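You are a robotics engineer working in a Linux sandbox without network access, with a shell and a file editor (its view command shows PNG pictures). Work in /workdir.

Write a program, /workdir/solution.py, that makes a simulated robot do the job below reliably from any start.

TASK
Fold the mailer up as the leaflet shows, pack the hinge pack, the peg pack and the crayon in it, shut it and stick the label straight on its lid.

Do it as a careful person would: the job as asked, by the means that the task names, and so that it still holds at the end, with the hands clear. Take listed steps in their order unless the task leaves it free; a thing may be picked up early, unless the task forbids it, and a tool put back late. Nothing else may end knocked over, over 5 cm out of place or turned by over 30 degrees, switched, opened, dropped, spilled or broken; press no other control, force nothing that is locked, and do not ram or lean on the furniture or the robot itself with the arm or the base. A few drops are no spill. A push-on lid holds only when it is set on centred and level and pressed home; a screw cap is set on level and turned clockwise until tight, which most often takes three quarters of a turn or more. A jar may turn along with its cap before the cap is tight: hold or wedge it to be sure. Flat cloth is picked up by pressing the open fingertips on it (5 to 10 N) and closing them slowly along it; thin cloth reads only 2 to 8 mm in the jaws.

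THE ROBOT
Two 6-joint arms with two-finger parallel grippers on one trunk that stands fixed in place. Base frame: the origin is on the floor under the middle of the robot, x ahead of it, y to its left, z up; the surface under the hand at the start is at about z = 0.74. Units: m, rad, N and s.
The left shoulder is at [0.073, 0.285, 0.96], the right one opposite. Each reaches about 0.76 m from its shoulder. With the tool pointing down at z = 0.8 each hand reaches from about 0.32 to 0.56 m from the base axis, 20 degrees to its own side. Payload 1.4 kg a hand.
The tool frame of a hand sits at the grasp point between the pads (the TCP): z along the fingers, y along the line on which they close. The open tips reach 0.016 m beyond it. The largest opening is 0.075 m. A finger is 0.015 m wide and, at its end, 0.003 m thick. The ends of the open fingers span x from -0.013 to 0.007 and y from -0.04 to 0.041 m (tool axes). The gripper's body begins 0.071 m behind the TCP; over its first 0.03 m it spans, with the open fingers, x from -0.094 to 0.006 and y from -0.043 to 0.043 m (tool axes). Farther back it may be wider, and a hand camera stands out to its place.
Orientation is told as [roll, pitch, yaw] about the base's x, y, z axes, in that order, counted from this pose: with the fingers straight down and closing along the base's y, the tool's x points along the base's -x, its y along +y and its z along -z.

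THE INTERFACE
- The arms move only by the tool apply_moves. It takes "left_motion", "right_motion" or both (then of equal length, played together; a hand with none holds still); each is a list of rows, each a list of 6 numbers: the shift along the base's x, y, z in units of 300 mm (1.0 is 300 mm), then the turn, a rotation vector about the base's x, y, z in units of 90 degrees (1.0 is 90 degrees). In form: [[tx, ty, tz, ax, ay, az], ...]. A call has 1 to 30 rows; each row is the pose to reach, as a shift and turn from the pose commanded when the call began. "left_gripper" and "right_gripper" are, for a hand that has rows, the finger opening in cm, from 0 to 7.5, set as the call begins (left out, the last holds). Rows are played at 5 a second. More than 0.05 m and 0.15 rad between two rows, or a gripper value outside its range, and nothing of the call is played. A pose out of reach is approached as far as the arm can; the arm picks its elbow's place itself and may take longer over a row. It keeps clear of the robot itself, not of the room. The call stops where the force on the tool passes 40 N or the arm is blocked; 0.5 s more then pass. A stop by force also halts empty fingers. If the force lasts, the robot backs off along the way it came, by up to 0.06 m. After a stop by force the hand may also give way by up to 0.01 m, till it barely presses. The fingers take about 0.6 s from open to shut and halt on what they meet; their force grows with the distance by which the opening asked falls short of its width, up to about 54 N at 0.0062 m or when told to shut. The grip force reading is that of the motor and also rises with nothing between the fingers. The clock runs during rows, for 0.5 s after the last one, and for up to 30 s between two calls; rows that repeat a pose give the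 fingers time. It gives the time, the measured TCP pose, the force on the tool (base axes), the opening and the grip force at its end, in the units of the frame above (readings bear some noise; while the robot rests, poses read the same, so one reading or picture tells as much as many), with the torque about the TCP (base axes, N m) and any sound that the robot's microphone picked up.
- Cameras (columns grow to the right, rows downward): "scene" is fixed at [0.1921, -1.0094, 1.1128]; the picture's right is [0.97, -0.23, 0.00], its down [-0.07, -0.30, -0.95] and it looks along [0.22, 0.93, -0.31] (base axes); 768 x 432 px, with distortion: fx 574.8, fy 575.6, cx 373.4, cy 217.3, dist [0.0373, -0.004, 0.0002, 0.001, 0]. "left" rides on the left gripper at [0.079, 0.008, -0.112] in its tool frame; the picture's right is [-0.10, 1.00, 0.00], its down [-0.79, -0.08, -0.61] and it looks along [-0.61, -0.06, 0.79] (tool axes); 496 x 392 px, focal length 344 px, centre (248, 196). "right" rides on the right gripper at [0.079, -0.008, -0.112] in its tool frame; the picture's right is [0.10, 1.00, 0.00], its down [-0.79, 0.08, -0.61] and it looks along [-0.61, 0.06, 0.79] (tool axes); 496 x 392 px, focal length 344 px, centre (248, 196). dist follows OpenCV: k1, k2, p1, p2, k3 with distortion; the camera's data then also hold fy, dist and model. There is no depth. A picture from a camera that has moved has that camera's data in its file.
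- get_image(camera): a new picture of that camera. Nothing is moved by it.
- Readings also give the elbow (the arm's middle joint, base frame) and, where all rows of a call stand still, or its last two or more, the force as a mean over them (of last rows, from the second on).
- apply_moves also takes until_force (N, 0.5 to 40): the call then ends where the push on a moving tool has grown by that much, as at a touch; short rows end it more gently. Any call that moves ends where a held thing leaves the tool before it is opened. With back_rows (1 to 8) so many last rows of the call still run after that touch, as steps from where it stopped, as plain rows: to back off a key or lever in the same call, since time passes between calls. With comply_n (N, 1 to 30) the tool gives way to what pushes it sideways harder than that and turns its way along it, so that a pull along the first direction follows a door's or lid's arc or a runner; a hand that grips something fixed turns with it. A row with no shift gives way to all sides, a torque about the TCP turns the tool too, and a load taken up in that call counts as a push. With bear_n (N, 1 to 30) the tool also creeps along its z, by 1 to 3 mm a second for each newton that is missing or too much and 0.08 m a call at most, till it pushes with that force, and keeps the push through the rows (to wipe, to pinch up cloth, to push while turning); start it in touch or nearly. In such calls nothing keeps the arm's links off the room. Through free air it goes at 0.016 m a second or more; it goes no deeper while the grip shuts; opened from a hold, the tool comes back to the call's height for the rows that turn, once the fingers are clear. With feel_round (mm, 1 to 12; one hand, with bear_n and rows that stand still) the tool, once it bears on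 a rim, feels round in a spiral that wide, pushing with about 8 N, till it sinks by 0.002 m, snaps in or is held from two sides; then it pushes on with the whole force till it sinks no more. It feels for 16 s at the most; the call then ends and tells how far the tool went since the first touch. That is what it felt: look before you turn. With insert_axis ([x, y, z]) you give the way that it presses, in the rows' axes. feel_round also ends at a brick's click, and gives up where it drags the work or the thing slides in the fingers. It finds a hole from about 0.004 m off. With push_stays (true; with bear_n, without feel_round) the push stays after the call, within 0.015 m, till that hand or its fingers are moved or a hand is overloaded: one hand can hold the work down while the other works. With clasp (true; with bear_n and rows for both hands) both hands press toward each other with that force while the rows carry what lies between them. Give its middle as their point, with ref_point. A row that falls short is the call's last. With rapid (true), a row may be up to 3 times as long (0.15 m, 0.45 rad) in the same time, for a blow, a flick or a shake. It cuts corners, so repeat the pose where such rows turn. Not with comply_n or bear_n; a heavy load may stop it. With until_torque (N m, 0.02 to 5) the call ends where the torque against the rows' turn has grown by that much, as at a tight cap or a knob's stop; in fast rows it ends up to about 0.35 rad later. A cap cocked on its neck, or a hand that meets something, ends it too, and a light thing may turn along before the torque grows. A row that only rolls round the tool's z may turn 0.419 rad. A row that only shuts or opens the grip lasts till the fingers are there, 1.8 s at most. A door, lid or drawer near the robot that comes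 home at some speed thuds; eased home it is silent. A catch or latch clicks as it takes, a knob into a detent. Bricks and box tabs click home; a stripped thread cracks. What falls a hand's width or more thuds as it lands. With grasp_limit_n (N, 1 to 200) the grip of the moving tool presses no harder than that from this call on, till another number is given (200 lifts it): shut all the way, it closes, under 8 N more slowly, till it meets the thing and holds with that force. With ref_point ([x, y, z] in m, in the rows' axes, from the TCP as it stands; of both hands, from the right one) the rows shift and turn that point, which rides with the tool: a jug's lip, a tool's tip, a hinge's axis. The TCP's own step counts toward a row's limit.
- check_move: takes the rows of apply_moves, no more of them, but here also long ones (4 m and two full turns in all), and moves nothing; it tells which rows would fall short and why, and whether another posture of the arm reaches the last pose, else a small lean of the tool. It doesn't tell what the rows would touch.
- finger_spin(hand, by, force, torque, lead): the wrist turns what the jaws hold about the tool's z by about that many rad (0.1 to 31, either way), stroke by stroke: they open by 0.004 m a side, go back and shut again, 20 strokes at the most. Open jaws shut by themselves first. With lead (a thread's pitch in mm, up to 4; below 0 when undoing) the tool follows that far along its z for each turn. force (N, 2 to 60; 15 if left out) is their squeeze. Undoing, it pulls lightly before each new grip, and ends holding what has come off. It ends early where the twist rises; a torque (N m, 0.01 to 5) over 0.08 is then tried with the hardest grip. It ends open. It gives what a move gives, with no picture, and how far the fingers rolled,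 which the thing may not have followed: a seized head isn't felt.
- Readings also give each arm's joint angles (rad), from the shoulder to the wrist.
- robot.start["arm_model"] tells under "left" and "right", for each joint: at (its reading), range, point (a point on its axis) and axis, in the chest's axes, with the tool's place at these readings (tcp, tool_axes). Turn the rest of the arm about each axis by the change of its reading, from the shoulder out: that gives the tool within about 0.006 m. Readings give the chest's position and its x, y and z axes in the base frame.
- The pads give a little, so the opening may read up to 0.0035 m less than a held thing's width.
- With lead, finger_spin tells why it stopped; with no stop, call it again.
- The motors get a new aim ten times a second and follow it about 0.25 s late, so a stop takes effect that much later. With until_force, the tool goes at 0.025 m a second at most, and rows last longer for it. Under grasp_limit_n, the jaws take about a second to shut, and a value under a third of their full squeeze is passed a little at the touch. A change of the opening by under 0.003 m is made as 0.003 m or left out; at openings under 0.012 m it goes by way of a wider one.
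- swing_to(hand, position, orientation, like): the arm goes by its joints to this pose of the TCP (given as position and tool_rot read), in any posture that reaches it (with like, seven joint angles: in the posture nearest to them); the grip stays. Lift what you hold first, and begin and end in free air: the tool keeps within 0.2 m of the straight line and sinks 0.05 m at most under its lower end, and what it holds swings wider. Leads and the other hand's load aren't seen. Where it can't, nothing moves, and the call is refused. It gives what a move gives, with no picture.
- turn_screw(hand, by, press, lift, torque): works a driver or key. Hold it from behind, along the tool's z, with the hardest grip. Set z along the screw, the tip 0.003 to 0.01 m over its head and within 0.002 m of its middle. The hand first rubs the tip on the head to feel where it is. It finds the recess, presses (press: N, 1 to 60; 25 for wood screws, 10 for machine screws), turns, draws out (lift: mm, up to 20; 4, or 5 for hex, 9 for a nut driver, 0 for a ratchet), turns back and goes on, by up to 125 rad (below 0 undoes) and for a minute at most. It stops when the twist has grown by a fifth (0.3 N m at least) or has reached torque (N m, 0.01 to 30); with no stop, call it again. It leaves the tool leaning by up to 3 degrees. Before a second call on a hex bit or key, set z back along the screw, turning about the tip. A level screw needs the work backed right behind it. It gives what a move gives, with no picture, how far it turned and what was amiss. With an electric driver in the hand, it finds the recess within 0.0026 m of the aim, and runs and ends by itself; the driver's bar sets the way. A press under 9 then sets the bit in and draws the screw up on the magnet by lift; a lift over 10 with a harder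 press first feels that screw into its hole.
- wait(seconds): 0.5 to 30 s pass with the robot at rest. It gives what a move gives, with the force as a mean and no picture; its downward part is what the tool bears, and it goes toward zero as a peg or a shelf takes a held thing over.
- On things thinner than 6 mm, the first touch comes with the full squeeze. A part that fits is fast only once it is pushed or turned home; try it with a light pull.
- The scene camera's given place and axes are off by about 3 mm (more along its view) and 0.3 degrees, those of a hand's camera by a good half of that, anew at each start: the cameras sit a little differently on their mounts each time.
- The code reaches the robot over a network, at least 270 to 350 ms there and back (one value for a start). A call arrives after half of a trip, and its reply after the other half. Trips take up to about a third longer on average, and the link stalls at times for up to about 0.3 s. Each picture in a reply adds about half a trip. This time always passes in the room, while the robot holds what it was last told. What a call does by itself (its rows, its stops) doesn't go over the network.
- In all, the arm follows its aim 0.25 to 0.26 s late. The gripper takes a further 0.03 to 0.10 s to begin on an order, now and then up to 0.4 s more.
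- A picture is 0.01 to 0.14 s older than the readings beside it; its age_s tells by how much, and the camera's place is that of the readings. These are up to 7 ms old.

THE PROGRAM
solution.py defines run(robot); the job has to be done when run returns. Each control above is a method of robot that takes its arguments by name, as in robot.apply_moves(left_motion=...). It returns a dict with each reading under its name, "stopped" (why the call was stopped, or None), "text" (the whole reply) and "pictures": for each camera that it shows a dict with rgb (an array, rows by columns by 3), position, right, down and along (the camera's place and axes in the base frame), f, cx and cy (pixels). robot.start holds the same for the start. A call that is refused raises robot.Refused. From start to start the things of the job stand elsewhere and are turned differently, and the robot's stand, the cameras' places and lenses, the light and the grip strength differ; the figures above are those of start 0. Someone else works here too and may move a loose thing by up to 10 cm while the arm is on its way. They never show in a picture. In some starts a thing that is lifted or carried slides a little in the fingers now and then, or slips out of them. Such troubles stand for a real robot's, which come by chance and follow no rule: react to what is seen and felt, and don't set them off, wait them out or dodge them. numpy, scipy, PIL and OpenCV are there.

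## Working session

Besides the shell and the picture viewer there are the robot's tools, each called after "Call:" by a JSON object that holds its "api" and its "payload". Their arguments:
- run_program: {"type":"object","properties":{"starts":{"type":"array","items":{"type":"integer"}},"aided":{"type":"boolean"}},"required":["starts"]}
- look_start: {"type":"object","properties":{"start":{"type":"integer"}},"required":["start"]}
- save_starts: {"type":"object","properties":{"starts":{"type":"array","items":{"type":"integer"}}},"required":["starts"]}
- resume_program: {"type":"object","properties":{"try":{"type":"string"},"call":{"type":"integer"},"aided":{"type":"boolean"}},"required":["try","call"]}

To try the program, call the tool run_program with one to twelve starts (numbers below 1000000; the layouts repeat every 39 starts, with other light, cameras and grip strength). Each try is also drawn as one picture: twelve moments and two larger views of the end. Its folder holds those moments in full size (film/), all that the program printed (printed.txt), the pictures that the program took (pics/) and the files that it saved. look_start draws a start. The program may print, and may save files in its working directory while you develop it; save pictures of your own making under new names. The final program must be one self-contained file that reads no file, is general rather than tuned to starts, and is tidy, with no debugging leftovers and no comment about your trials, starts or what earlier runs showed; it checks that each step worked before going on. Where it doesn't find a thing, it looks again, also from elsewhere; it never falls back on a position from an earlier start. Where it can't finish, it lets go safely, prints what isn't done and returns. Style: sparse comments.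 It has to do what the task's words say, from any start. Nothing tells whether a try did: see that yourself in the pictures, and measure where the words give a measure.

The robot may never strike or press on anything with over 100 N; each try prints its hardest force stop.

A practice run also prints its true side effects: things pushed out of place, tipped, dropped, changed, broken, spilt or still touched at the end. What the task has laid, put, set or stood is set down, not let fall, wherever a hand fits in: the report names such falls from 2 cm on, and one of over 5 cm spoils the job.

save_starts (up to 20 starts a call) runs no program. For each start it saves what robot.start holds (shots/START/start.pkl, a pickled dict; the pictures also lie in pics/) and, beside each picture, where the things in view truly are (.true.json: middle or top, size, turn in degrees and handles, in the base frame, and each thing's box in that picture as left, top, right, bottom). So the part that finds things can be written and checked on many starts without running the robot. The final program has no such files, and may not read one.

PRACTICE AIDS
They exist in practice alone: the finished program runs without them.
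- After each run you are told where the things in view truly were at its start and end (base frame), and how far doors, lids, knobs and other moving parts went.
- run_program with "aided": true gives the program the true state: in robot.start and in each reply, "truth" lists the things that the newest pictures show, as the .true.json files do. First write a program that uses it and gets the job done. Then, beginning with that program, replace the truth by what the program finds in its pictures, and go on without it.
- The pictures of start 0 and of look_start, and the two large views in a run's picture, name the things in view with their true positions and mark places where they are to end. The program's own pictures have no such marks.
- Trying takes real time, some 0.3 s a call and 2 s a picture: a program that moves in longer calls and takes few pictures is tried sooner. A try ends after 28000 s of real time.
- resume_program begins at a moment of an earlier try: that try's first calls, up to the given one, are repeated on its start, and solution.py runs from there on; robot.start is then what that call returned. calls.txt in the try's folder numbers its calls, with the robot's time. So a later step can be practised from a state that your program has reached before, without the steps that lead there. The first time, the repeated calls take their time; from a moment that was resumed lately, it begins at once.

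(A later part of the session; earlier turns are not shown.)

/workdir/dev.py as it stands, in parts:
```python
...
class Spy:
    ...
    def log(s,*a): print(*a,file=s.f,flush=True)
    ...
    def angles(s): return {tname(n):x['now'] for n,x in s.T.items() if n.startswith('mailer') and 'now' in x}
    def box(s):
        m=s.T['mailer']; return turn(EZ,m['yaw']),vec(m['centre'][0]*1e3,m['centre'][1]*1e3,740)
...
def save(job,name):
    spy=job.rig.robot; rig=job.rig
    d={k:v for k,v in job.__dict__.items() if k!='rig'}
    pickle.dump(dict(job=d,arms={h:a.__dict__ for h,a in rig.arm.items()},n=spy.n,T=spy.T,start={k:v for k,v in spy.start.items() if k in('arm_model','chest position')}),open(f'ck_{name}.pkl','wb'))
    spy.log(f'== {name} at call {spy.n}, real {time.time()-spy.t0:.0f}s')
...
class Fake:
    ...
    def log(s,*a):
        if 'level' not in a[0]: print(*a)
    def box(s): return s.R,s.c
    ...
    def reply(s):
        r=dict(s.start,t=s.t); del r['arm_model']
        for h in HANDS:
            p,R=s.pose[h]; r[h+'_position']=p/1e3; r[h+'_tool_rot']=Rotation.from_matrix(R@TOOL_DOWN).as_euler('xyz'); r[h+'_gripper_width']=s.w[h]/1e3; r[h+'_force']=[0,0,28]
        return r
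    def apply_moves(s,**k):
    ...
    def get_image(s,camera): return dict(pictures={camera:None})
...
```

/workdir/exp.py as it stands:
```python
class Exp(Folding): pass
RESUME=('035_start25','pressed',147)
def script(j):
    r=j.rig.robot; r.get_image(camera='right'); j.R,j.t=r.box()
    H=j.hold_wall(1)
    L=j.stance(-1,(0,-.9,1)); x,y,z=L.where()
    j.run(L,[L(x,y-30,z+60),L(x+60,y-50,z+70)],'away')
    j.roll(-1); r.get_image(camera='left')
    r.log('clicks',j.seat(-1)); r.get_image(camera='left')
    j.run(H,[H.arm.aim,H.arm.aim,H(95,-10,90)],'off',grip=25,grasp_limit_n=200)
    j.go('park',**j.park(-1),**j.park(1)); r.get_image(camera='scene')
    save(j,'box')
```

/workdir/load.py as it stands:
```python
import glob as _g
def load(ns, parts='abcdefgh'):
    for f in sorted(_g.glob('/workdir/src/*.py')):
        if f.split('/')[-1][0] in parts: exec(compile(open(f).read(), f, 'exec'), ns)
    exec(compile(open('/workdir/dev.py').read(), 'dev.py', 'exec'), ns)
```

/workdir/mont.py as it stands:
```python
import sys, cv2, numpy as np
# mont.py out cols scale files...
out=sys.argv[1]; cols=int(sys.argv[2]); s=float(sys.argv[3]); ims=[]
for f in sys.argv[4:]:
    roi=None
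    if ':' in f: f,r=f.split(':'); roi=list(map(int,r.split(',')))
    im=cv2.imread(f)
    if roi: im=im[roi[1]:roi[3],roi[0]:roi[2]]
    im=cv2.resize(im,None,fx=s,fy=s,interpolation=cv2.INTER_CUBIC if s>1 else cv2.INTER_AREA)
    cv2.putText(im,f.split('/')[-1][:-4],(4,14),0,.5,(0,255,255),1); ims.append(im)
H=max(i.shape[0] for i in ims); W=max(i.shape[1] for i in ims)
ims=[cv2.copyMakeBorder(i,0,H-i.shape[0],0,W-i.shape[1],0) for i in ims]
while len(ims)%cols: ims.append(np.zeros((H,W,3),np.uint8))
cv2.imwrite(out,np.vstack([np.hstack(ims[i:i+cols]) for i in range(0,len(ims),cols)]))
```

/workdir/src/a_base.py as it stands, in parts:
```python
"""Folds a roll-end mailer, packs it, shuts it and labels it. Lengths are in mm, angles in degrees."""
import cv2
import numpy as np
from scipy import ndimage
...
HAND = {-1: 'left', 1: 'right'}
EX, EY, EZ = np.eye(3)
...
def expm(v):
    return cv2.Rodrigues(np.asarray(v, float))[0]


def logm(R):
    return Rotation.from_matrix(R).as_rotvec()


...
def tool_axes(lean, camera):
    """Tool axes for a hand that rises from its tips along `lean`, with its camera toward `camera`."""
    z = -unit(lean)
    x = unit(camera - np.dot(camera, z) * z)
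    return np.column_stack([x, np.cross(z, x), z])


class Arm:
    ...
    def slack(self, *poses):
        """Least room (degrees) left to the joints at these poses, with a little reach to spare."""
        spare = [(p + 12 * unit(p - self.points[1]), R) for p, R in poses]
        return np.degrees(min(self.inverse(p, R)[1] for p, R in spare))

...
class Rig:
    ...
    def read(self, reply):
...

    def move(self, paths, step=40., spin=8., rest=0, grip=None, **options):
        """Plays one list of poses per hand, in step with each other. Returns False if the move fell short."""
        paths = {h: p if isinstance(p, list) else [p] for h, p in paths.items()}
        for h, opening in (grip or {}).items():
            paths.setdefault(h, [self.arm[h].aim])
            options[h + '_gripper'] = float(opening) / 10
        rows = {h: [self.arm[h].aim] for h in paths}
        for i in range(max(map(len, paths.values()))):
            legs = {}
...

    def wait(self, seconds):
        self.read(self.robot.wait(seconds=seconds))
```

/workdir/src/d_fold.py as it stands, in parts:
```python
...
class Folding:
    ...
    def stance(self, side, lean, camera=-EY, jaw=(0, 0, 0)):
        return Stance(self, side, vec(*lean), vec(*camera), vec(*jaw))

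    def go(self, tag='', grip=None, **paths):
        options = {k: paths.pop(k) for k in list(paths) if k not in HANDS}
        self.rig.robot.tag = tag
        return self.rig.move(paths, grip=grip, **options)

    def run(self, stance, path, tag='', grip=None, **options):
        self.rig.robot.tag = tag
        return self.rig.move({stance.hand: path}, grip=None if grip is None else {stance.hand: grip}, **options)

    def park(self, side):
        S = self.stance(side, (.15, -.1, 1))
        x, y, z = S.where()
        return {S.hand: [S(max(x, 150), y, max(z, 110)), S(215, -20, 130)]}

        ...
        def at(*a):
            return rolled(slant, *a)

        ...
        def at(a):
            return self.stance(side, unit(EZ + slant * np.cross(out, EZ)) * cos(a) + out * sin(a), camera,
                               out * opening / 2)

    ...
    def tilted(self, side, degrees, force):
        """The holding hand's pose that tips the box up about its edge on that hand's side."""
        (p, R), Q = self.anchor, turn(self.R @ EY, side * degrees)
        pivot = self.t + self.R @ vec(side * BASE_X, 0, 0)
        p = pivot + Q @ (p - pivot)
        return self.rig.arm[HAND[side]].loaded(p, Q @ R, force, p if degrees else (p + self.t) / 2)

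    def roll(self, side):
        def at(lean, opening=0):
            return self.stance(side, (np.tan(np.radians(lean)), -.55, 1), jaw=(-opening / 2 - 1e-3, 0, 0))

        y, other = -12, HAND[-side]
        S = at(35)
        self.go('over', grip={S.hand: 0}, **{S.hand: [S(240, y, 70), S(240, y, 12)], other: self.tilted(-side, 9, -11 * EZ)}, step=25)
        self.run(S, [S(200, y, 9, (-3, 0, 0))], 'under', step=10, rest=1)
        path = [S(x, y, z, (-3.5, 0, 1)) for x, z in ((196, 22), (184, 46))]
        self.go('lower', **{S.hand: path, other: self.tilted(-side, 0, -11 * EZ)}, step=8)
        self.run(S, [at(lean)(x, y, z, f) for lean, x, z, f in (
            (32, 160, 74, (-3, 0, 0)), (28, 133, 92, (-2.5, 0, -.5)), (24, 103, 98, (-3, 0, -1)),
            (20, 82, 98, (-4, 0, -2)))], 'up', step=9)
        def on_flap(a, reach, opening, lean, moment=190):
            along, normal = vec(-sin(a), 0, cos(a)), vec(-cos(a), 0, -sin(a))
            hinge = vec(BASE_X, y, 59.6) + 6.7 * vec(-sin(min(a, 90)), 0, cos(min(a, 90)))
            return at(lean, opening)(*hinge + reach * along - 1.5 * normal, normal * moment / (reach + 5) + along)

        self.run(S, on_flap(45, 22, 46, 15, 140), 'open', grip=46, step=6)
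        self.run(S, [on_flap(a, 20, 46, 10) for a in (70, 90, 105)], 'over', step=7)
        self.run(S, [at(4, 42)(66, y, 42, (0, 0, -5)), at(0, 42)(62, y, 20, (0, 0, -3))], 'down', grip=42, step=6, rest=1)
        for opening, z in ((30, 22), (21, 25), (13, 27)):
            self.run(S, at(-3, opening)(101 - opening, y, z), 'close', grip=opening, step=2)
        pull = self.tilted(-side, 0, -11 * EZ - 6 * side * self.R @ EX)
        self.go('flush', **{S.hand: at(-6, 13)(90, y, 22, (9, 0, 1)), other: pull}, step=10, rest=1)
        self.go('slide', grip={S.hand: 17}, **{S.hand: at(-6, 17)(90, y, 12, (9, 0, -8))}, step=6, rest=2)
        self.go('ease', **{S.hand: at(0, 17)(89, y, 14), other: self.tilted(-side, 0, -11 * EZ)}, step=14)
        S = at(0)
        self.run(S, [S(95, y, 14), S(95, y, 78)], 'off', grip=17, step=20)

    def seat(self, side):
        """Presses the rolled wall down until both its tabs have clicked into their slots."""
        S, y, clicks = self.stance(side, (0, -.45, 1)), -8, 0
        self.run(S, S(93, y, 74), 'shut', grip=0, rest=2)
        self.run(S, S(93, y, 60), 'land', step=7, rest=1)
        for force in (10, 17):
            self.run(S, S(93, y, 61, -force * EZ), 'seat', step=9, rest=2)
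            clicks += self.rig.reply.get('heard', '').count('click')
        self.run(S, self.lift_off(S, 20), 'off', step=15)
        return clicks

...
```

```bash
cd /workdir && ./lg 038 11 300 | sed 's/tR=.*feR?\?=[0-9]* //'
```

```text
/workdir/runs/038_start25
158 over t367 L(-95,-20,45) d(22,21,19) F(2,-1,5) g46  M388,5,-94 oL=83 tL=90 F?=88 iL=20 beL=89 B?=89
159 down t370 L(-84,-18,16) d(5,4,5) F(0,-0,1) g42  M388,5,-94 oL=88 tL=97 F=88 iL=46 beL=89 B?=89
160 close t372 L(-88,-18,19) d(-2,-6,-4) F(-1,-1,-1) g30  M388,5,-94 oL=90 tL=99 F=88 iL=54 beL=90 B?=89
161 close t374 L(-92,-18,20) d(-1,-6,-5) F(0,1,-0) g22  M388,4,-94 oL=90 tL=88 F=88 iL=74 beL=90 B?=89
162 close t376 L(-96,-17,21) d(-1,-5,-7) F(-0,-0,1) g13 stopped in row 3 (left hand): the held thing left the tool; the commanded pose is now the  stopped in row 3 (left hand): the held thing left the tool; the commanded pose is now the measured one M389,4,-94 tR=94 iR=86 feL=90 oR=90 beR?=90 feR=90
163 flush t379 L(-103,-17,20) d(44,9,3) F(6,-3,1) g12 R(107,-6,31) d(-60,51,38) F(-2,-3,18) g9  M388,4,-94 oL=90 tL=70 F?=88 iL=108 beL=90 B?=89
164 slide t382 L(-106,-16,6) d(56,39,18) F(6,2,5) g18  M388,4,-94 oL=90 tL=70 F?=88 iL=109 beL=90 B?=89
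165 ease t384 L(-98,-14,12) d(-0,-2,-2) F(1,1,-1) g17 R(102,-6,32) d(-27,39,34) F(2,-2,17) g9  M388,4,-94 oL=90 tL=70 F?=88 iL=109 beL=90 B?=89
166 off t386 L(-96,-13,76) d(-1,-1,-2) F(0,0,-0) g17  M388,4,-94 oL=90 tL=70 F?=88 iL=109 beL=90 B?=89
167 img left M388,4,-94 oL=90 tL=70 F?=88 iL=109 beL=90 B?=89
168 shut t388 L(-93,-8,75) d(0,0,1) F(0,-0,1) g0  M388,4,-94 oL=90 tL=70 F?=88 iL=108 beL=90 B?=89
169 land t390 L(-92,-7,63) d(1,1,3) F(-1,-1,-0) g0  M388,4,-94 oL=90 tL=70 F?=88 iL=108 beL=90 B?=89
170 seat t392 L(-95,-12,58) d(13,25,23) F(-0,-1,9) g0  M388,4,-94 oL=90 tL=70 F?=88 iL=108 beL=90 B?=89
171 seat t394 L(-95,-12,57) d(23,46,39) F(0,-2,17) g0  M388,4,-94 oL=90 tL=70 F?=88 iL=108 beL=90 B?=89
172 off t396 L(-96,-14,74) d(-1,-2,-3) F(0,-0,-1) g0  M388,4,-94 oL=90 tL=70 F?=88 iL=108 beL=90 B?=89
clicks 0
173 img left M388,4,-94 oL=90 tL=70 F?=88 iL=108 beL=90 B?=89
174 off t399 R(98,-14,86) d(3,-4,-4) F(2,-2,0) g25  M373,-11,-96 oL=90 tL=70 F?=88 iL=108 beL=90 B?=89
175 park t401 L(-215,-19,129) d(0,1,-1) F(0,2,0) g0 R(216,-20,128) d(1,0,-2) F(-1,1,-1) g25  M372,-11,-96 oL=90 tL=70 F?=88 iL=108 beL?=90 B?=89
176 img scene M372,-11,-96 oL=90 tL=70 F?=88 iL=108 beL?=90 B?=89
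== box at call 176, real 144s
```

```bash
cd /workdir && python3 - <<'E'
s=open('src/a_base.py').read()
a=s.index("    def move(self, paths"); b=s.index("    def wait(self")
new='''    def move(self, paths, step=40., spin=8., rest=0, grip=None, retries=2, **options):
        """Plays one list of poses per hand, in step with each other. Returns False if the move fell short."""
        paths = {h: p if isinstance(p, list) else [p] for h, p in paths.items()}
        for h, opening in (grip or {}).items():
            paths.setdefault(h, [self.arm[h].aim])
            options[h + '_gripper'] = float(opening) / 10
        rows = {h: [self.arm[h].aim] for h in paths}
        for i in range(max(map(len, paths.values()))):
            legs = {}
            for h, path in paths.items():
                (p0, R0), (p1, R1) = rows[h][-1], path[min(i, len(path) - 1)]
                legs[h] = (p0, R0, p1 - p0, logm(R1 @ R0.T))
            n = int(max(max(np.linalg.norm(d) / step, np.degrees(np.linalg.norm(w)) / spin)
                        for _, _, d, w in legs.values()) - 1e-3) + 1
            for h, (p0, R0, d, w) in legs.items():
                rows[h] += [(p0 + d * k / n, expm(w * k / n) @ R0) for k in range(1, n + 1)]
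        rows = {h: r[1:] + r[-1:] * rest for h, r in rows.items()}
        self.heard = ''
        for first in range(0, len(next(iter(rows.values()))), 30):
            call = dict(options)
            for h in rows:
                p0, R0 = self.arm[h].aim
                part = rows[h][first:first + 30]
                call[h + '_motion'] = [np.r_[(p - p0) / 300, logm(R @ R0.T) / (np.pi / 2)].tolist() for p, R in part]
                self.arm[h].aim = part[-1]
            self.read(self.robot.apply_moves(**call))
            self.heard += self.reply.get('heard', '')
            if self.reply['stopped']:
                row = re.search(r'row (\\d+)', self.reply['stopped'])
                done = first + (int(row[1]) - 1 if row else 0)
                rest_of = {h: rows[h][done:] if h in rows else [arm.aim] for h, arm in self.arm.items()}
                for arm in self.arm.values():
                    arm.aim = (arm.p, arm.R)
                if not retries:
                    return False
                heard = self.heard
                arrived = self.move(rest_of, step, spin, retries=retries - 1, **options)
                self.heard += heard
                return arrived
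            if any('out of reach' in key for key in self.reply):
                for h in rows:
                    self.arm[h].aim = (self.arm[h].p, self.arm[h].R)
                return False
        return True

'''
s=s[:a]+new+s[b:]
s=s.replace("import cv2\n","import re\n\nimport cv2\n")
open('src/a_base.py','w').write(s)
s=open('src/d_fold.py').read()
a=s.index("        pull = self.tilted"); b=s.index("        S = at(0)\n")
new='''        pull = self.tilted(-side, 0, -11 * EZ - 5 * side * self.R @ EX)
        self.run(S, at(-3, 13)(89, y, 17), 'deep', step=6)
        self.go('flush', grip={S.hand: 0}, **{S.hand: at(-3, 10)(90, y, 17, (8, 0, -2)), other: pull}, step=10)
        self.run(S, [at(-3, 17)(90, y, z, (8, 0, -7)) for z in (17, 8)], 'slide', grip=17, step=6, rest=1)
        self.go('ease', **{S.hand: at(0, 17)(89, y, 14), other: self.tilted(-side, 0, -11 * EZ)}, step=14)
'''
s=s[:a]+new+s[b:]
s=s.replace("clicks += self.rig.reply.get('heard', '').count('click')","clicks += self.rig.heard.count('click')")
s+='''
    def let_go(self, side):
        arm = self.rig.arm[HAND[side]]
        p, R = self.anchor
        self.go('unload', **{HAND[side]: self.anchor}, step=15)
        self.go('off', grip={HAND[side]: 26}, grasp_limit_n=200, **{HAND[side]: [self.anchor] * 3 + [(p - 65 * R[:, 2], R)]})
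'''
open('src/d_fold.py','w').write(s)
s=open('exp.py').read()
s=s.replace("    j.run(H,[H.arm.aim,H.arm.aim,H(95,-10,90)],'off',grip=25,grasp_limit_n=200)\n","    j.let_go(1)\n")
open('exp.py','w').write(s)
E
```

```text
(no output)
```

Call:
{"api": "resume_program", "payload": {"try": "035_start25", "call": 147, "aided": true}}

```text
start 25: the program ran to its end; ended at 402 s after 31 calls; force stops 0; side effects: none; picture: runs/039_start25/film.png
truly, at the start (base frame, m): mailer middle [0.401, -0.025, 0.741], turned -102.0 degrees; hinge pack middle [0.4, 0.317, 0.75], turned -66.0 degrees; mailer inside top [0.405, -0.026, 0.743], turned -102.0 degrees; peg pack middle [0.509, 0.283, 0.749], turned 38.0 degrees; crayon middle [0.332, -0.349, 0.749], turned -53.0 degrees; label middle [0.552, -0.335, 0.815], turned -100.0 degrees; mailer right wall top middle [0.368, -0.182, 0.741], turned to 0.0 degrees (shut 90.0, open 0.0); mailer right inner wall middle [0.361, -0.213, 0.741], turned to 0.0 degrees (shut 90.0, open 0.0); mailer left front ear middle [0.346, 0.108, 0.741], turned to -0.0 degrees (shut 90.0, open 0.0); mailer right outer wall middle [0.375, -0.15, 0.741], turned to -0.0 degrees (shut 90.0, open 0.0); mailer right back ear middle [0.456, -0.158, 0.741], turned to 0.0 degrees (shut 90.0, open 0.0); mailer right front ear middle [0.297, -0.124, 0.741], turned to -0.0 degrees (shut 90.0, open 0.0); mailer left outer wall middle [0.428, 0.099, 0.741], turned to -0.0 degrees (shut 90.0, open 0.0); mailer left wall top middle [0.435, 0.131, 0.741], turned to 0.0 degrees (shut 90.0, open 0.0); mailer front wall middle [0.32, -0.008, 0.741], turned to 0.0 degrees (shut 90.0, open 0.0); mailer left inner wall middle [0.441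, 0.162, 0.741], turned to 0.0 degrees (shut 90.0, open 0.0)
truly, at the end (base frame, m): mailer middle [0.388, 0.007, 0.741], turned -94.0 degrees; hinge pack middle [0.4, 0.317, 0.75], turned -66.0 degrees; mailer inside top [0.392, 0.007, 0.743], turned -94.0 degrees; peg pack middle [0.509, 0.283, 0.749], turned 38.0 degrees; crayon middle [0.332, -0.349, 0.749], turned -53.0 degrees; label middle [0.552, -0.335, 0.815], turned -100.0 degrees; mailer left lid wing middle [0.451, 0.111, 0.853], turned to 0.1 degrees (shut 90.0, open 0.0); mailer right lid wing middle [0.436, -0.105, 0.853], turned to 0.1 degrees (shut 90.0, open 0.0); mailer left wall top middle [0.394, 0.102, 0.799], turned to 93.6 degrees (shut 90.0, open 0.0); mailer right wall top middle [0.381, -0.088, 0.799], turned to 92.0 degrees (shut 90.0, open 0.0); mailer left outer wall middle [0.394, 0.106, 0.771], turned to 89.5 degrees (shut 90.0, open 0.0); mailer left front ear middle [0.364, 0.104, 0.769], turned to 89.5 degrees (shut 90.0, open 0.0); mailer left inner wall middle [0.394, 0.098, 0.771], turned to 85.7 degrees (shut 90.0, open 0.0); mailer right outer wall middle [0.381, -0.091, 0.771], turned to 89.5 degrees (shut 90.0, open 0.0); mailer right inner wall middle [0.381, -0.084, 0.771], turned to 87.3 degrees (shut 90.0, open 0.0); mailer lid middle [0.443, 0.003, 0.852], turned to -0.3 degrees (shut 90.0, open 0.0)
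truly, parts that move: mailer right wall top turns from 90 (shut) to 0 (open) degrees: 0 at the start, 0 to 94 on the way, 92 at the end; mailer right inner wall turns from 90 (shut) to 0 (open) degrees: 0 at the start, 0 to 87.7 on the way, 87.3 at the end; mailer left front ear turns from 90 (shut) to 0 (open) degrees: -0 at the start, -0 to 90 on the way, 89.5 at the end; mailer right outer wall turns from 90 (shut) to 0 (open) degrees: -0 at the start, -0 to 90.4 on the way, 89.5 at the end; mailer right back ear turns from 90 (shut) to 0 (open) degrees: 0 at the start, 0 to 0 on the way, 0 at the end; mailer right front ear turns from 90 (shut) to 0 (open) degrees: -0 at the start, -0 to 90 on the way, 89.5 at the end; mailer left outer wall turns from 90 (shut) to 0 (open) degrees: -0 at the start, -0.4 to 90.4 on the way, 89.5 at the end; mailer left wall top turns from 90 (shut) to 0 (open) degrees: 0 at the start, -4.4 to 98.7 on the way, 93.6 at the end
```

```bash
cd /workdir && ./lg 039 13 400 | sed 's/tR=.*feR?\?=[0-9]* //; s/stopped in row.*measured one/STOP/'
```

```text
/workdir/runs/039_start25
160 close t373 L(-86,-17,20) d(-0,-5,-3) F(0,-2,-1) g30  M388,3,-94 oL=90 tL=99 F=88 iL=53 beL=90 B?=89
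161 close t374 L(-90,-16,20) d(0,-4,-5) F(-1,1,-0) g22  M388,3,-94 oL=90 tL=92 F=88 iL=69 beL=90 B?=89
162 close t376 L(-94,-16,23) d(1,-4,-5) F(-1,-0,-0) g14  M388,3,-94 oL=90 tL=70 F?=88 iL=102 beL=90 B?=89
163 deep t377 L(-95,-15,21) d(1,-3,3) F(-1,-2,5) g14  M388,3,-94 oL=90 tL=70 F?=88 iL=103 beL=90 B?=89
164 flush t379 L(-99,-15,20) d(44,18,17) F(5,-4,9) g9 R(109,-6,31) d(-52,49,37) F(-3,-0,11) g9  M388,2,-94 oL=90 tL=72 F?=88 iL=108 beL=90 B?=89
165 slide t381 L(-104,-16,5) d(51,34,21) F(4,-0,6) g17  heard: click, click M388,2,-94 oL=90 tL=80 F?=88 iL=100 beL=90 B?=89
166 ease t383 L(-97,-14,12) d(1,-2,-2) F(1,0,-1) g17 R(104,-7,31) d(-25,38,33) F(1,-1,13) g9  M388,2,-94 oL=90 tL=80 F?=88 iL=99 beL=90 B?=89
167 off t385 L(-95,-13,75) d(-0,-1,-3) F(-0,0,-2) g17  M388,2,-94 oL=90 tL=80 F?=88 iL=99 beL=90 B?=89
168 img left M388,2,-94 oL=90 tL=80 F?=88 iL=99 beL=90 B?=89
169 shut t387 L(-92,-8,76) d(1,0,2) F(-0,-1,-0) g0  M388,2,-94 oL=90 tL=80 F?=88 iL=99 beL=90 B?=89
170 land t389 L(-92,-8,63) d(1,0,3) F(-0,-0,1) g0  M388,2,-94 oL=90 tL=80 F?=88 iL=99 beL=90 B?=89
171 seat t391 L(-94,-12,58) d(14,25,24) F(0,-1,10) g0  M388,2,-94 oL=90 tL=80 F?=88 iL=99 beL=90 B?=89
172 seat t393 L(-93,-13,56) d(25,45,38) F(0,-1,16) g0  M388,2,-94 oL=90 tL=95 F?=88 iL=86 beL=90 B?=89
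173 off t395 L(-95,-14,72) d(-2,-1,-4) F(1,0,-2) g0  M388,2,-94 oL=90 tL=94 F?=88 iL=86 beL=90 B?=89
clicks 0
174 img left M388,2,-94 oL=90 tL=94 F?=88 iL=86 beL=90 B?=89
175 unload t398 R(100,-6,32) d(5,4,4) F(1,-1,-1) g9  M388,5,-94 oL=90 tL=94 F?=88 iL=86 beL=90 B?=89
176 off t400 R(96,-42,85) d(1,-0,-0) F(1,0,-1) g26  M388,7,-94 oL=90 tL=94 F?=88 iL=86 beL=90 B?=89
177 park t402 L(-214,-18,128) d(1,2,-2) F(-0,2,-0) g0 R(215,-21,131) d(-0,-1,1) F(-1,-2,-0) g26  M388,7,-94 oL=90 tL=94 F?=88 iL=86 beL=90 B?=89
178 img scene M388,7,-94 oL=90 tL=94 F?=88 iL=86 beL=90 B?=89
== box at call 178, real 160s
```

```bash
cd /workdir
python3 - <<'E'
import json,glob,numpy as np
for s in range(39):
    T={}
    for f in glob.glob(f'shots/{s}/**/*.true.json',recursive=True):
        d=json.load(open(f)); d=d['things'] if isinstance(d,dict) and 'things' in d else d
        for x in d: T[x['name']]=x
    if s==0:
        for n in('hinge pack','peg pack','crayon','label','label feeder'): print(T.get(n))
    o=[]
    for n,by in(('mailer',0),('hinge pack',.3),('peg pack',.3),('crayon',-.3),('label',-.3)):
        if n not in T: o.append(' '*22); continue
        c=T[n]['centre']; r=np.hypot(c[0]-.06,c[1]-by); az=np.degrees(np.arctan2(c[1]-by,c[0]-.06))
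        o.append(f"{c[0]*1e3:4.0f},{c[1]*1e3:4.0f} {T[n]['yaw']:4.0f} r{r*1e3:3.0f}  ")
    print(f'{s:2d}',*o)
E
```

```text
{'name': 'hinge pack', 'centre': [0.344, 0.247, 0.75], 'size': [0.075, 0.045, 0.02], 'yaw': 154.0, 'tilt': 0, 'foot_top_z': [0.74, 0.76], 'box': [474, 77, 496, 118]}
{'name': 'peg pack', 'centre': [0.405, 0.156, 0.749], 'size': [0.055, 0.035, 0.018], 'yaw': -87.0, 'tilt': 0, 'foot_top_z': [0.74, 0.758], 'box': [384, 125, 447, 169]}
{'name': 'crayon', 'centre': [0.357, -0.486, 0.749], 'size': [0.08, 0.019, 0.019], 'yaw': -55.0, 'tilt': 0, 'foot_top_z': [0.74, 0.759]}
{'name': 'label', 'centre': [0.534, -0.447, 0.815], 'size': [0.06, 0.09, 0.0], 'yaw': -121.0, 'tilt': 0, 'foot_top_z': [0.814, 0.816]}
None
 0  314,-171  -84 r306    344, 247  154 r289    405, 156  -87 r374    357,-486  -55 r350    534,-447 -121 r496  
 1  302, -48  -85 r247    360, 246   29 r305    462, 235 -110 r407    302,-363   85 r250    405,-357  -74 r350  
 2  389, -30 -104 r330    380, 305  112 r320    476, 317 -131 r416    445,-416 -100 r402    551,-255 -122 r493  
 3  410,  -7  -70 r350    427, 220 -173 r376    514, 297 -160 r454    425,-430 -123 r387    515,-369  -96 r460  
 4  458,-137  -71 r421    386, 217  131 r336    594, 141  175 r557    475,-532 -155 r475    642,-385 -116 r588  
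 5  423, 102  120 r377    304, 351    9 r249    472, 333   91 r413    268,-304  -29 r208    434,-289  -82 r374  
 6  494, -43  102 r436    260, 227  172 r213    447, 230 -144 r393    365,-281  -72 r306    315,-430  -91 r286  
 7  403, -98  -94 r357    328, 165  -69 r300    464, 249  127 r407    336,-391  167 r291    568,-381 -106 r514  
 8  268, -84  -79 r224    253, 305   94 r193    338, 158 -141 r312    524,-271 -171 r465    362,-424 -109 r326  
 9  452, -64 -105 r397    505, 195   85 r457    314,  50  122 r356    356,-451  -77 r332    596,-441  -68 r554  
10  446, -82  -23 r395    289, 205  -88 r248    416, 280   14 r357    379,-279  -77 r320    530,-419 -113 r485  
11  441,-125  151 r401    272, 152 -179 r259    545, 113  -95 r520    323,-477   -2 r317    530,-344 -120 r472  
12  475, -43  -88 r417    448, 385  -35 r397    557, 298 -153 r497    420,-395 -106 r372    554,-290  -95 r494  
13  290, -29 -107 r232    473, 267   28 r414    474, 375 -106 r421    338,-295  123 r278    436,-292  -66 r376  
14  353,  61 -127 r299    307, 307   53 r247    443, 380  101 r391    327,-282   52 r268    419,-262  -86 r361  
15  321,-134  -56 r293    264, 242 -115 r212    325, 140   20 r310    210,-445 -103 r209    338,-409 -111 r299  
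16  315, -30  -87 r257    414, 279  -88 r355    301, 314  -92 r241    527,-201 -146 r477    365,-317 -120 r305  
17  446,   4 -105 r386    426, 274  -18 r367    400, 370  104 r347    347,-350   40 r291    458,-352 -121 r401  
18  384,-123   99 r347    292, 186 -142 r258    527, 182    8 r482    329,-394 -124 r285    518,-460  -56 r485  
19  455, 130  -68 r416    456, 444  -81 r421    639, 391   61 r586    495,-280   21 r435    591,-207  -91 r539  
20  469,  26  -39 r410    571, 409   11 r522    416, 328   81 r357    474,-318   82 r414    611,-290  -58 r551  
21  427, -21  -28 r368    332, 305   -2 r272    432, 337 -117 r374    566,-281   35 r506    382,-409  -71 r340  
22  446,  49  -29 r389    314, 353 -112 r259    393, 516 -111 r397    402,-142   43 r377    501,-175  -73 r458  
23  405, -21 -126 r346    334, 247   30 r279    451, 278   98 r392    322,-263   59 r265    401,-376  -86 r349  
24  466, -34   67 r407    483, 225 -106 r430    265, 345  169 r210    275,-468  101 r273    401,-418  -98 r361  
25  401, -25 -102 r342    400, 317  -66 r340    509, 283   38 r449    332,-349  -53 r276    552,-335 -100 r493  
26  429,-195  -60 r417    430, 178 -178 r390    539,  87  -32 r524    389,-586   75 r436    548,-534  -60 r541  
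27  308,-116  -84 r274    472, 200  165 r424    366, 170 -132 r332    275,-457  -30 r266    453,-376 -101 r400  
28  334, -19 -103 r275    294, 314   79 r234    408, 299   -9 r348    388,-303  -20 r328    501,-337 -118 r443  
29  456, -49  -20 r399    348, 269  -30 r290    275, 143  -36 r266    300,-317 -105 r241    387,-312 -113 r327  
30  426,-105  -79 r381    420, 186   12 r378    346, 354  131 r291    362,-357 -134 r307    491,-447  -70 r455  
31  362,  93  -90 r316    317, 399   27 r275    412, 360   44 r357    213,-189  113 r189    297,-285 -111 r237  
32  382,-127  -78 r346    512, 252  -70 r455    368, 249  171 r312    311,-362   75 r259    411,-436  -66 r376  
33  280, -41  -72 r224    271, 301   39 r211    332, 168  165 r302    233,-366  -50 r185    401,-271 -112 r342  
34  481,  19 -180 r421    442, 351 -106 r385    550, 339   -3 r492    441,-304  -35 r381    557,-329  -84 r498  
35  420,  58  -78 r365    644, 244  109 r587    467, 325  -14 r408    402,-195  172 r358    473,-316  -95 r413  
36  348,  11  -83 r288    460, 251 -120 r403    359, 314   60 r299    468,-382  -22 r416    588,-335  -99 r529  
37  334, -18  -73 r275    433, 318   84 r373    225, 276   62 r167    278,-282   30 r219    468,-290  -66 r408  
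38  465, -38  -94 r407    440, 312  -93 r380    329, 208 -172 r284    358,-351  168 r302    560,-281 -114 r500  
```

```bash
cd /workdir && cat > src/e_shut.py <<'E'


class Shutting(Folding):
    def both(self, path, tag='', grip=None, **options):
        """Moves both hands along mirrored paths."""
        return self.go(tag, grip=None if grip is None else dict.fromkeys(HANDS, grip),
                       **{HAND[side]: path(side) for side in HAND}, **options)

    def wings(self):
        """Turns both wings forward, then squeezes them flat on the lid so that they stay folded."""
        y, z = BASE_Y + 2, 116

        def at(side, a, reach=18):
            out = vec(cos(a), -sin(a), 0)
            return self.stance(side, out + EZ, out)(*vec(LID_X, y, z) + reach * out)

        def pliers(side, opening, x, gap, force=None):
            return self.stance(side, (1.2, 0, 1), EX, (0, -opening / 2, 0))(x, y - gap, z + 2, force)

        self.both(lambda s: at(s, 0, 80), 'beside', grip=40, grasp_limit_n=200)
        self.both(lambda s: at(s, 0), 'around', step=20)
        self.both(lambda s: at(s, 0), 'pinch', grip=0)
        self.both(lambda s: [at(s, a) for a in np.linspace(0, 102, 14)[1:]], 'turn', rest=3)
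        self.both(lambda s: [at(s, a) for a in np.linspace(102, 60, 7)[1:]], 'back')
        self.both(lambda s: [at(s, 55)] * 2 + [at(s, 55, 75), at(s, 25, 85), pliers(s, 50, 145, 30)], 'off', grip=50)
        self.both(lambda s: [pliers(s, 50, 110, 30), pliers(s, 50, 88, 30, (-4, 0, 0)),
                             pliers(s, 50, 60, 28, (-3, 3, 0))], 'push', step=12)
        self.both(lambda s: pliers(s, 30, 60, 22, (-1, 2, 0)), 'close', grip=30, step=8)
        self.both(lambda s: pliers(s, 6, 60, 4.5), 'close', grip=0, step=8)
        self.pliers = {s: pliers(s, 6, 60, 4.5) for s in HAND}
E
sed -i 's/^class Exp(Folding): pass/class Exp(Shutting): pass/' dev.py
cat > exp.py <<'E'
class Exp(Shutting):
    def put(s,name,side,place,width):
        r=s.rig.robot; T=r.T[name]; c=vec(*T['centre'][:2],.740)*1e3; A=s.rig.arm[HAND[side]]
        def pose(sign,z,lam=29):
            u=sign*vec(cos(T['yaw']),sin(T['yaw']),0); R=tool_axes(u*sin(lam)+EZ*cos(lam),u)
            return c+z*EZ-R@TIP,R
        sign=max((1,-1),key=lambda g:A.slack(pose(g,5),pose(g,100))); r.log(name,A.slack(pose(sign,5)))
        S=s.stance(side,(0,-.55,1)); x,y=place[0]*side,place[1]
        s.run(S,pose(sign,90),'over',grip=min(75,width+30))
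        s.run(S,pose(sign,4),'down',step=20,rest=1)
        s.run(S,S.arm.aim,'grip',grip=0,grasp_limit_n=15)
        s.run(S,[pose(sign,110),S(170,-10,110),S(x,y,95)],'carry')
        s.run(S,S(x,y,6),'lower',step=15,rest=1)
        s.run(S,[S.arm.aim]*3+[S(x,y,100)],'release',grip=width+7,grasp_limit_n=200,step=25)
        r.get_image(camera=S.hand); r.log(r.T[name])
RESUME=('039_start25','box')
def script(j):
    r=j.rig.robot; j.R,j.t=r.box()
    j.put('hinge pack',-1,(-42,2),45); j.put('peg pack',-1,(12,0),35); j.go('park',**j.park(-1))
    j.put('crayon',1,(54,4),19); j.go('park',**j.park(1))
    r.get_image(camera='scene'); j.R,j.t=r.box()
    save(j,'packed')
    j.wings(); r.get_image(camera='scene')
    save(j,'pliers')
    S=j.stance(1,(1.2,0,1),EX)
    j.run(S,[S(60,40,118)]*2+[S(150,40,118)],'off',grip=60); r.get_image(camera='right'); r.get_image(camera='scene')
E
python3 - <<'E'
from load import load; load(globals())
f=Fake(25,(388,7,-94)); j=Shutting(f); j.R,j.t=f.box()
f.angles.update({'front':90,'back':89,**{(n,s):90 for n in('outer','top','inner','front ear','back ear') for s in(-1,1)}})
Arm.loaded=lambda s,p,R,F,pt:(p,R)
j.go(**j.park(-1),**j.park(1)); j.wings()
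E
```

```text
1  t2 l:21 r:18 
2 beside t5 l:29 r:42 
3 around t7 l:32 r:44 
4 pinch t8 l:41 r:46 l.tip-/wL=-1 l.fin-/wL=-1 l.tip+/wL=-1 l.fin+/wL=-1 r.tip-/wR=-1 r.fin-/wR=-1 r.tip+/wR=-1 r.fin+/wR=-1
5 turn t12 l:46 r:45 l.tip-/wL=1 l.fin-/wL=1 l.tip+/wL=-1 l.fin+/wL=-1 r.tip-/wR=-1 r.fin-/wR=-1 r.tip+/wR=1 r.fin+/wR=1
6 back t14 l:47 r:45 
7 off t17 l:31 r:32 l.tip+/wL=-1 l.fin+/wL=-1 r.tip-/wR=-1 r.fin-/wR=-1
8 push t20 l:34 r:40 l.body/T=4 r.body/T=4
9 close t21 l:40 r:43 l.tip+/L=6 l.fin+/L=6 l.fin+/T=5 l.fin+/wL=6 l.body/T=4 r.tip-/L=6 r.fin-/L=6 r.fin-/T=5 r.fin-/wR=6 r.body/T=4
10 close t22 l:40 r:43 l.tip-/L=-0 l.tip-/wL=6 l.fin-/L=0 l.fin-/T=1 l.fin-/wL=0 l.tip+/L=-1 l.tip+/wL=6 l.fin+/L=-1 l.fin+/T=-1 l.fin+/wL=-1 l.body/T=4 r.tip-/L=-1 r.tip-/wR=6 r.fin-/L=-1 r.fin-/T=-1 r.fin-/wR=-1 r.tip+/L=-0 r.tip+/wR=6 r.fin+/L=0 r.fin+/T=1 r.fin+/wR=0 r.body/T=4
```

Call:
{"api": "resume_program", "payload": {"try": "039_start25", "call": 178, "aided": true}}

```text
start 25: the program ran to its end; ended at 485 s after 39 calls; force stops 0; side effects: sp box lid is still touched; sp box left dust is still touched; picture: runs/040_start25/film.png
truly, at the start (base frame, m): mailer middle [0.401, -0.025, 0.741], turned -102.0 degrees; hinge pack middle [0.4, 0.317, 0.75], turned -66.0 degrees; mailer inside top [0.405, -0.026, 0.743], turned -102.0 degrees; peg pack middle [0.509, 0.283, 0.749], turned 38.0 degrees; crayon middle [0.332, -0.349, 0.749], turned -53.0 degrees; label middle [0.552, -0.335, 0.815], turned -100.0 degrees; mailer right wall top middle [0.368, -0.182, 0.741], turned to 0.0 degrees (shut 90.0, open 0.0); mailer right inner wall middle [0.361, -0.213, 0.741], turned to 0.0 degrees (shut 90.0, open 0.0); mailer left front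 ear middle [0.346, 0.108, 0.741], turned to -0.0 degrees (shut 90.0, open 0.0); mailer right outer wall middle [0.375, -0.15, 0.741], turned to -0.0 degrees (shut 90.0, open 0.0); mailer right back ear middle [0.456, -0.158, 0.741], turned to 0.0 degrees (shut 90.0, open 0.0); mailer right front ear middle [0.297, -0.124, 0.741], turned to -0.0 degrees (shut 90.0, open 0.0); mailer left outer wall middle [0.428, 0.099, 0.741], turned to -0.0 degrees (shut 90.0, open 0.0); mailer left wall top middle [0.435, 0.131, 0.741], turned to 0.0 degrees (shut 90.0, open 0.0); mailer front wall middle [0.32, -0.008, 0.741], turned to 0.0 degrees (shut 90.0, open 0.0); mailer left inner wall middle [0.441, 0.162, 0.741], turned to 0.0 degrees (shut 90.0, open 0.0)
truly, at the end (base frame, m): mailer middle [0.375, 0.01, 0.741], turned -113.0 degrees; hinge pack middle [0.386, 0.043, 0.753], turned -22.0 degrees; peg pack middle [0.361, -0.007, 0.752], turned -18.0 degrees; label middle [0.552, -0.335, 0.815], turned -100.0 degrees; mailer left lid wing middle [0.443, 0.09, 0.851], turned to 51.6 degrees (shut 90.0, open 0.0); mailer right lid wing middle [0.366, -0.095, 0.851], turned to 52.3 degrees (shut 90.0, open 0.0); mailer left wall top middle [0.412, 0.098, 0.799], turned to 93.4 degrees (shut 90.0, open 0.0); mailer lid middle [0.42, -0.009, 0.852], turned to 2.9 degrees (shut 90.0, open 0.0); mailer left outer wall middle [0.413, 0.101, 0.771], turned to 89.5 degrees (shut 90.0, open 0.0); mailer left inner wall middle [0.41, 0.094, 0.771], turned to 85.9 degrees (shut 90.0, open 0.0); mailer tuck flap middle [0.416, -0.007, 0.929], turned to -1.4 degrees (shut 90.0, open 0.0); mailer right wall top middle [0.338, -0.078, 0.799], turned to 91.8 degrees (shut 90.0, open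 0.0); mailer left front ear middle [0.384, 0.109, 0.769], turned to 89.5 degrees (shut 90.0, open 0.0); mailer back wall middle [0.424, -0.011, 0.771], turned to 91.3 degrees (shut 90.0, open 0.0); mailer right outer wall middle [0.337, -0.081, 0.771], turned to 89.5 degrees (shut 90.0, open 0.0); mailer right inner wall middle [0.34, -0.074, 0.771], turned to 87.5 degrees (shut 90.0, open 0.0)
truly, parts that move: mailer right wall top turns from 90 (shut) to 0 (open) degrees: 0 at the start, 0 to 94 on the way, 91.8 at the end; mailer right inner wall turns from 90 (shut) to 0 (open) degrees: 0 at the start, 0 to 87.7 on the way, 87.5 at the end; mailer left front ear turns from 90 (shut) to 0 (open) degrees: -0 at the start, -0 to 90 on the way, 89.5 at the end; mailer right outer wall turns from 90 (shut) to 0 (open) degrees: -0 at the start, -0 to 90.4 on the way, 89.5 at the end; mailer right back ear turns from 90 (shut) to 0 (open) degrees: 0 at the start, 0 to 0 on the way, 0 at the end; mailer right front ear turns from 90 (shut) to 0 (open) degrees: -0 at the start, -0 to 90 on the way, 89.5 at the end; mailer left outer wall turns from 90 (shut) to 0 (open) degrees: -0 at the start, -0.4 to 90.4 on the way, 89.5 at the end; mailer left wall top turns from 90 (shut) to 0 (open) degrees: 0 at the start, -4.4 to 98.7 on the way, 93.4 at the end
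```

```bash
cd /workdir && cat > lg <<'E'
#!/bin/bash
# lg run [from line] [cols]; hides the walls that are locked
for d in /workdir/runs/$1*; do echo $d; tail -n +${2:-1} $d/log.txt | sed -E 's/stopped in row [0-9]+ \([a-z]+ hand\): the held thing left the tool; the commanded pose is now the( measured one)?/LEFT/g' | if [ -z "$ALL" ]; then sed -E 's/ (t|i|o|fe|be)[LR]\??=(8[5-9]|9[0-5])//g'; else cat; fi | cut -c1-${3:-220}; done
E
./lg 040; python3 mont.py v/a.png 3 .7 runs/040_start25/pics/*.png
```

```text
/workdir/runs/040_start25
hinge pack 43.22429384376245
179 over t405 L(-310,-9,91) d(0,1,1) F(1,-1,-1) g75  M388,7,-94 F?=88 B?=89
180 down t407 L(-310,-10,7) d(-0,-0,3) F(0,0,-0) g75  M388,7,-94 F?=88 B?=89
181 grip t410 L(-309,-9,5) d(1,0,1) F(-1,0,-0) g45  M388,7,-94 F?=88 B?=89
182 carry t414 L(-42,-2,93) d(-0,-4,-2) F(-2,-2,-1) g45  M388,7,-94 F=89 B=89
183 lower t417 L(-41,0,8) d(1,-2,2) F(0,0,2) g45  M388,7,-94 F=89 B=89
184 release t419 L(-43,1,96) d(-1,-1,-4) F(-0,-1,-1) g52  M388,7,-94 F=89 B=89
185 img left M388,7,-94 F=89 B=89
{'name': 'hinge pack', 'centre': [0.391, 0.043, 0.753], 'size': [0.075, 0.045, 0.02], 'yaw': -3.0, 'tilt': 0, 'foot_top_z': [0.743, 0.763]}
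peg pack 68.19449743143355
186 over t422 L(-282,101,91) d(2,-0,1) F(1,-1,0) g65  M396,13,-99 F?=89 B?=89
187 down t424 L(-282,102,7) d(2,0,3) F(-0,1,0) g65  M396,13,-99 F?=89 B?=89
188 grip t427 L(-282,102,5) d(2,0,1) F(0,0,0) g34  M396,13,-99 F?=89 B?=89
189 carry t431 L(12,-1,95) d(-0,-1,-0) F(-1,-1,-1) g34  M396,13,-99 F=89 B=89
190 lower t433 L(13,-0,10) d(1,-0,4) F(-0,0,-0) g34  M396,13,-99 F=89 B=89
191 release t436 L(11,-1,95) d(-1,-1,-5) F(1,-0,-1) g42  M396,13,-99 F=89 B=89
192 img left M396,13,-99 F=89 B=89
{'name': 'peg pack', 'centre': [0.389, -0.01, 0.752], 'size': [0.055, 0.035, 0.018], 'yaw': -4.0, 'tilt': 0, 'foot_top_z': [0.743, 0.761]}
193 park t438 L(-215,-17,129) d(0,3,-1) F(-0,1,-2) g42  M396,13,-99 F?=89 B?=89
crayon 29.133256274610662
194 over t441 R(357,-31,94) d(-2,-0,4) F(-1,-1,-1) g49  M396,13,-99 F=89 B=89
195 down t443 R(356,-29,10) d(-3,2,6) F(-0,0,-1) g49  M396,13,-99 F=89 B=89
196 grip t446 R(358,-30,8) d(-1,1,4) F(0,0,0) g18  M396,13,-99 F=89 B=89
197 carry t450 R(55,4,100) d(1,-0,5) F(2,-1,-0) g18  M396,13,-99 F=89 B=89
198 lower t452 R(53,5,12) d(-1,1,6) F(-0,-0,3) g18  M396,13,-99 F=89 B=89
199 release t455 R(54,4,100) d(0,-0,0) F(1,0,-1) g26  M396,13,-99 F=89 B=89
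200 img right M396,13,-99 F=89 B=89
{'name': 'crayon', 'centre': [0.389, -0.04, 0.752], 'size': [0.08, 0.019, 0.019], 'yaw': -3.0, 'tilt': 0, 'foot_top_z': [0.743, 0.762]}
201 park t457 R(213,-16,132) d(-2,4,2) F(-0,2,-0) g26  M396,13,-99 F?=89 B?=89
202 img scene M396,13,-99 F?=89 B?=89
== packed at call 202, real 65s
203 beside t461 L(-165,55,117) d(2,-1,1) F(1,-3,0) g39 R(165,55,120) d(-2,-1,4) F(-1,2,-0) g40  M396,13,-99 F?=89 B?=89
204 around t463 L(-104,55,115) d(1,-1,-1) F(-0,-1,0) g39 R(106,55,121) d(1,-1,5) F(-0,1,-1) g40  M396,13,-99 F?=89 B?=89
205 pinch t465 L(-105,56,115) d(0,-0,-1) F(-1,-1,0) g2 R(105,54,120) d(0,-2,4) F(0,-1,1) g2  M399,13,-99 F?=89 B?=89 L=3
206 turn t468 L(-91,31,108) d(-7,-7,-8) F(-0,1,-0) g2 R(90,37,117) d(7,-2,1) F(1,-0,-1) g2 stopped in row 14 (left hand): the arm was blocked (arm near the other arm); the commanded stops so far: 1 stopped in row 14 (lef
207  t470 L(-90,29,107) d(-7,-9,-9) F(-0,0,0) g2 R(89,36,116) d(6,-2,0) F(-0,-0,-1) g2 stopped in row 3 (left hand): the arm was blocked (arm near the other arm); the commanded  stops so far: 2 stopped in row 3 (left han
208  t471 L(-90,29,106) d(-7,-10,-10) F(1,0,0) g2 R(89,36,116) d(6,-3,-0) F(1,-1,-0) g2 stopped in row 2 (left hand): the arm was blocked (arm near the other arm); the commanded  stops so far: 3 stopped in row 2 (left ha
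209 back t473 L(-101,35,108) d(-5,-5,-8) F(0,-2,-2) g2 R(96,39,115) d(-0,-1,-1) F(0,1,0) g2  stops so far: 3 M394,17,-98 F?=89 wL=61 B?=89 L=2 wR=61
210 off t476 L(-145,49,120) d(0,-2,2) F(2,-4,-1) g50 R(145,51,118) d(0,-0,0) F(0,-2,-0) g50  stops so far: 3 M395,16,-99 F?=89 wL=52 B?=89 wR=52
211 push t479 L(-94,74,117) d(-44,7,-11) F(-12,-0,2) g50 R(88,74,121) d(37,3,-11) F(13,-2,3) g49  stops so far: 3 M376,19,-96t2 F?=89 wL=52 B=90 wR=71
212 close t480 L(-95,71,115) d(-38,11,-8) F(-10,1,1) g30 R(88,74,119) d(31,12,-6) F(11,-1,2) g29  stops so far: 3 M386,17,-95 F?=89 wL=52 B=90 wR=72
213 close t482 L(-96,65,113) d(-36,10,-5) F(-9,-1,1) g0 R(86,68,117) d(26,14,-1) F(10,-1,2) g0  stops so far: 3 M393,17,-95 F?=89 wL=52 B?=90 L=-4 wR=70
214 img scene M393,17,-95 F?=89 wL=52 B?=90 L=-4 wR=70
== pliers at call 214, real 125s
215 off t484 R(150,42,116) d(0,2,-2) F(-1,1,-1) g60  stops so far: 3 M375,10,-113 F?=89 wL=52 B=91 L=3 wR=52
216 img right M375,10,-113 F=90 wL=52 B=91 L=3 wR=52
217 img scene M375,10,-113 F?=90 wL=52 B=91 L=3 wR=52
```

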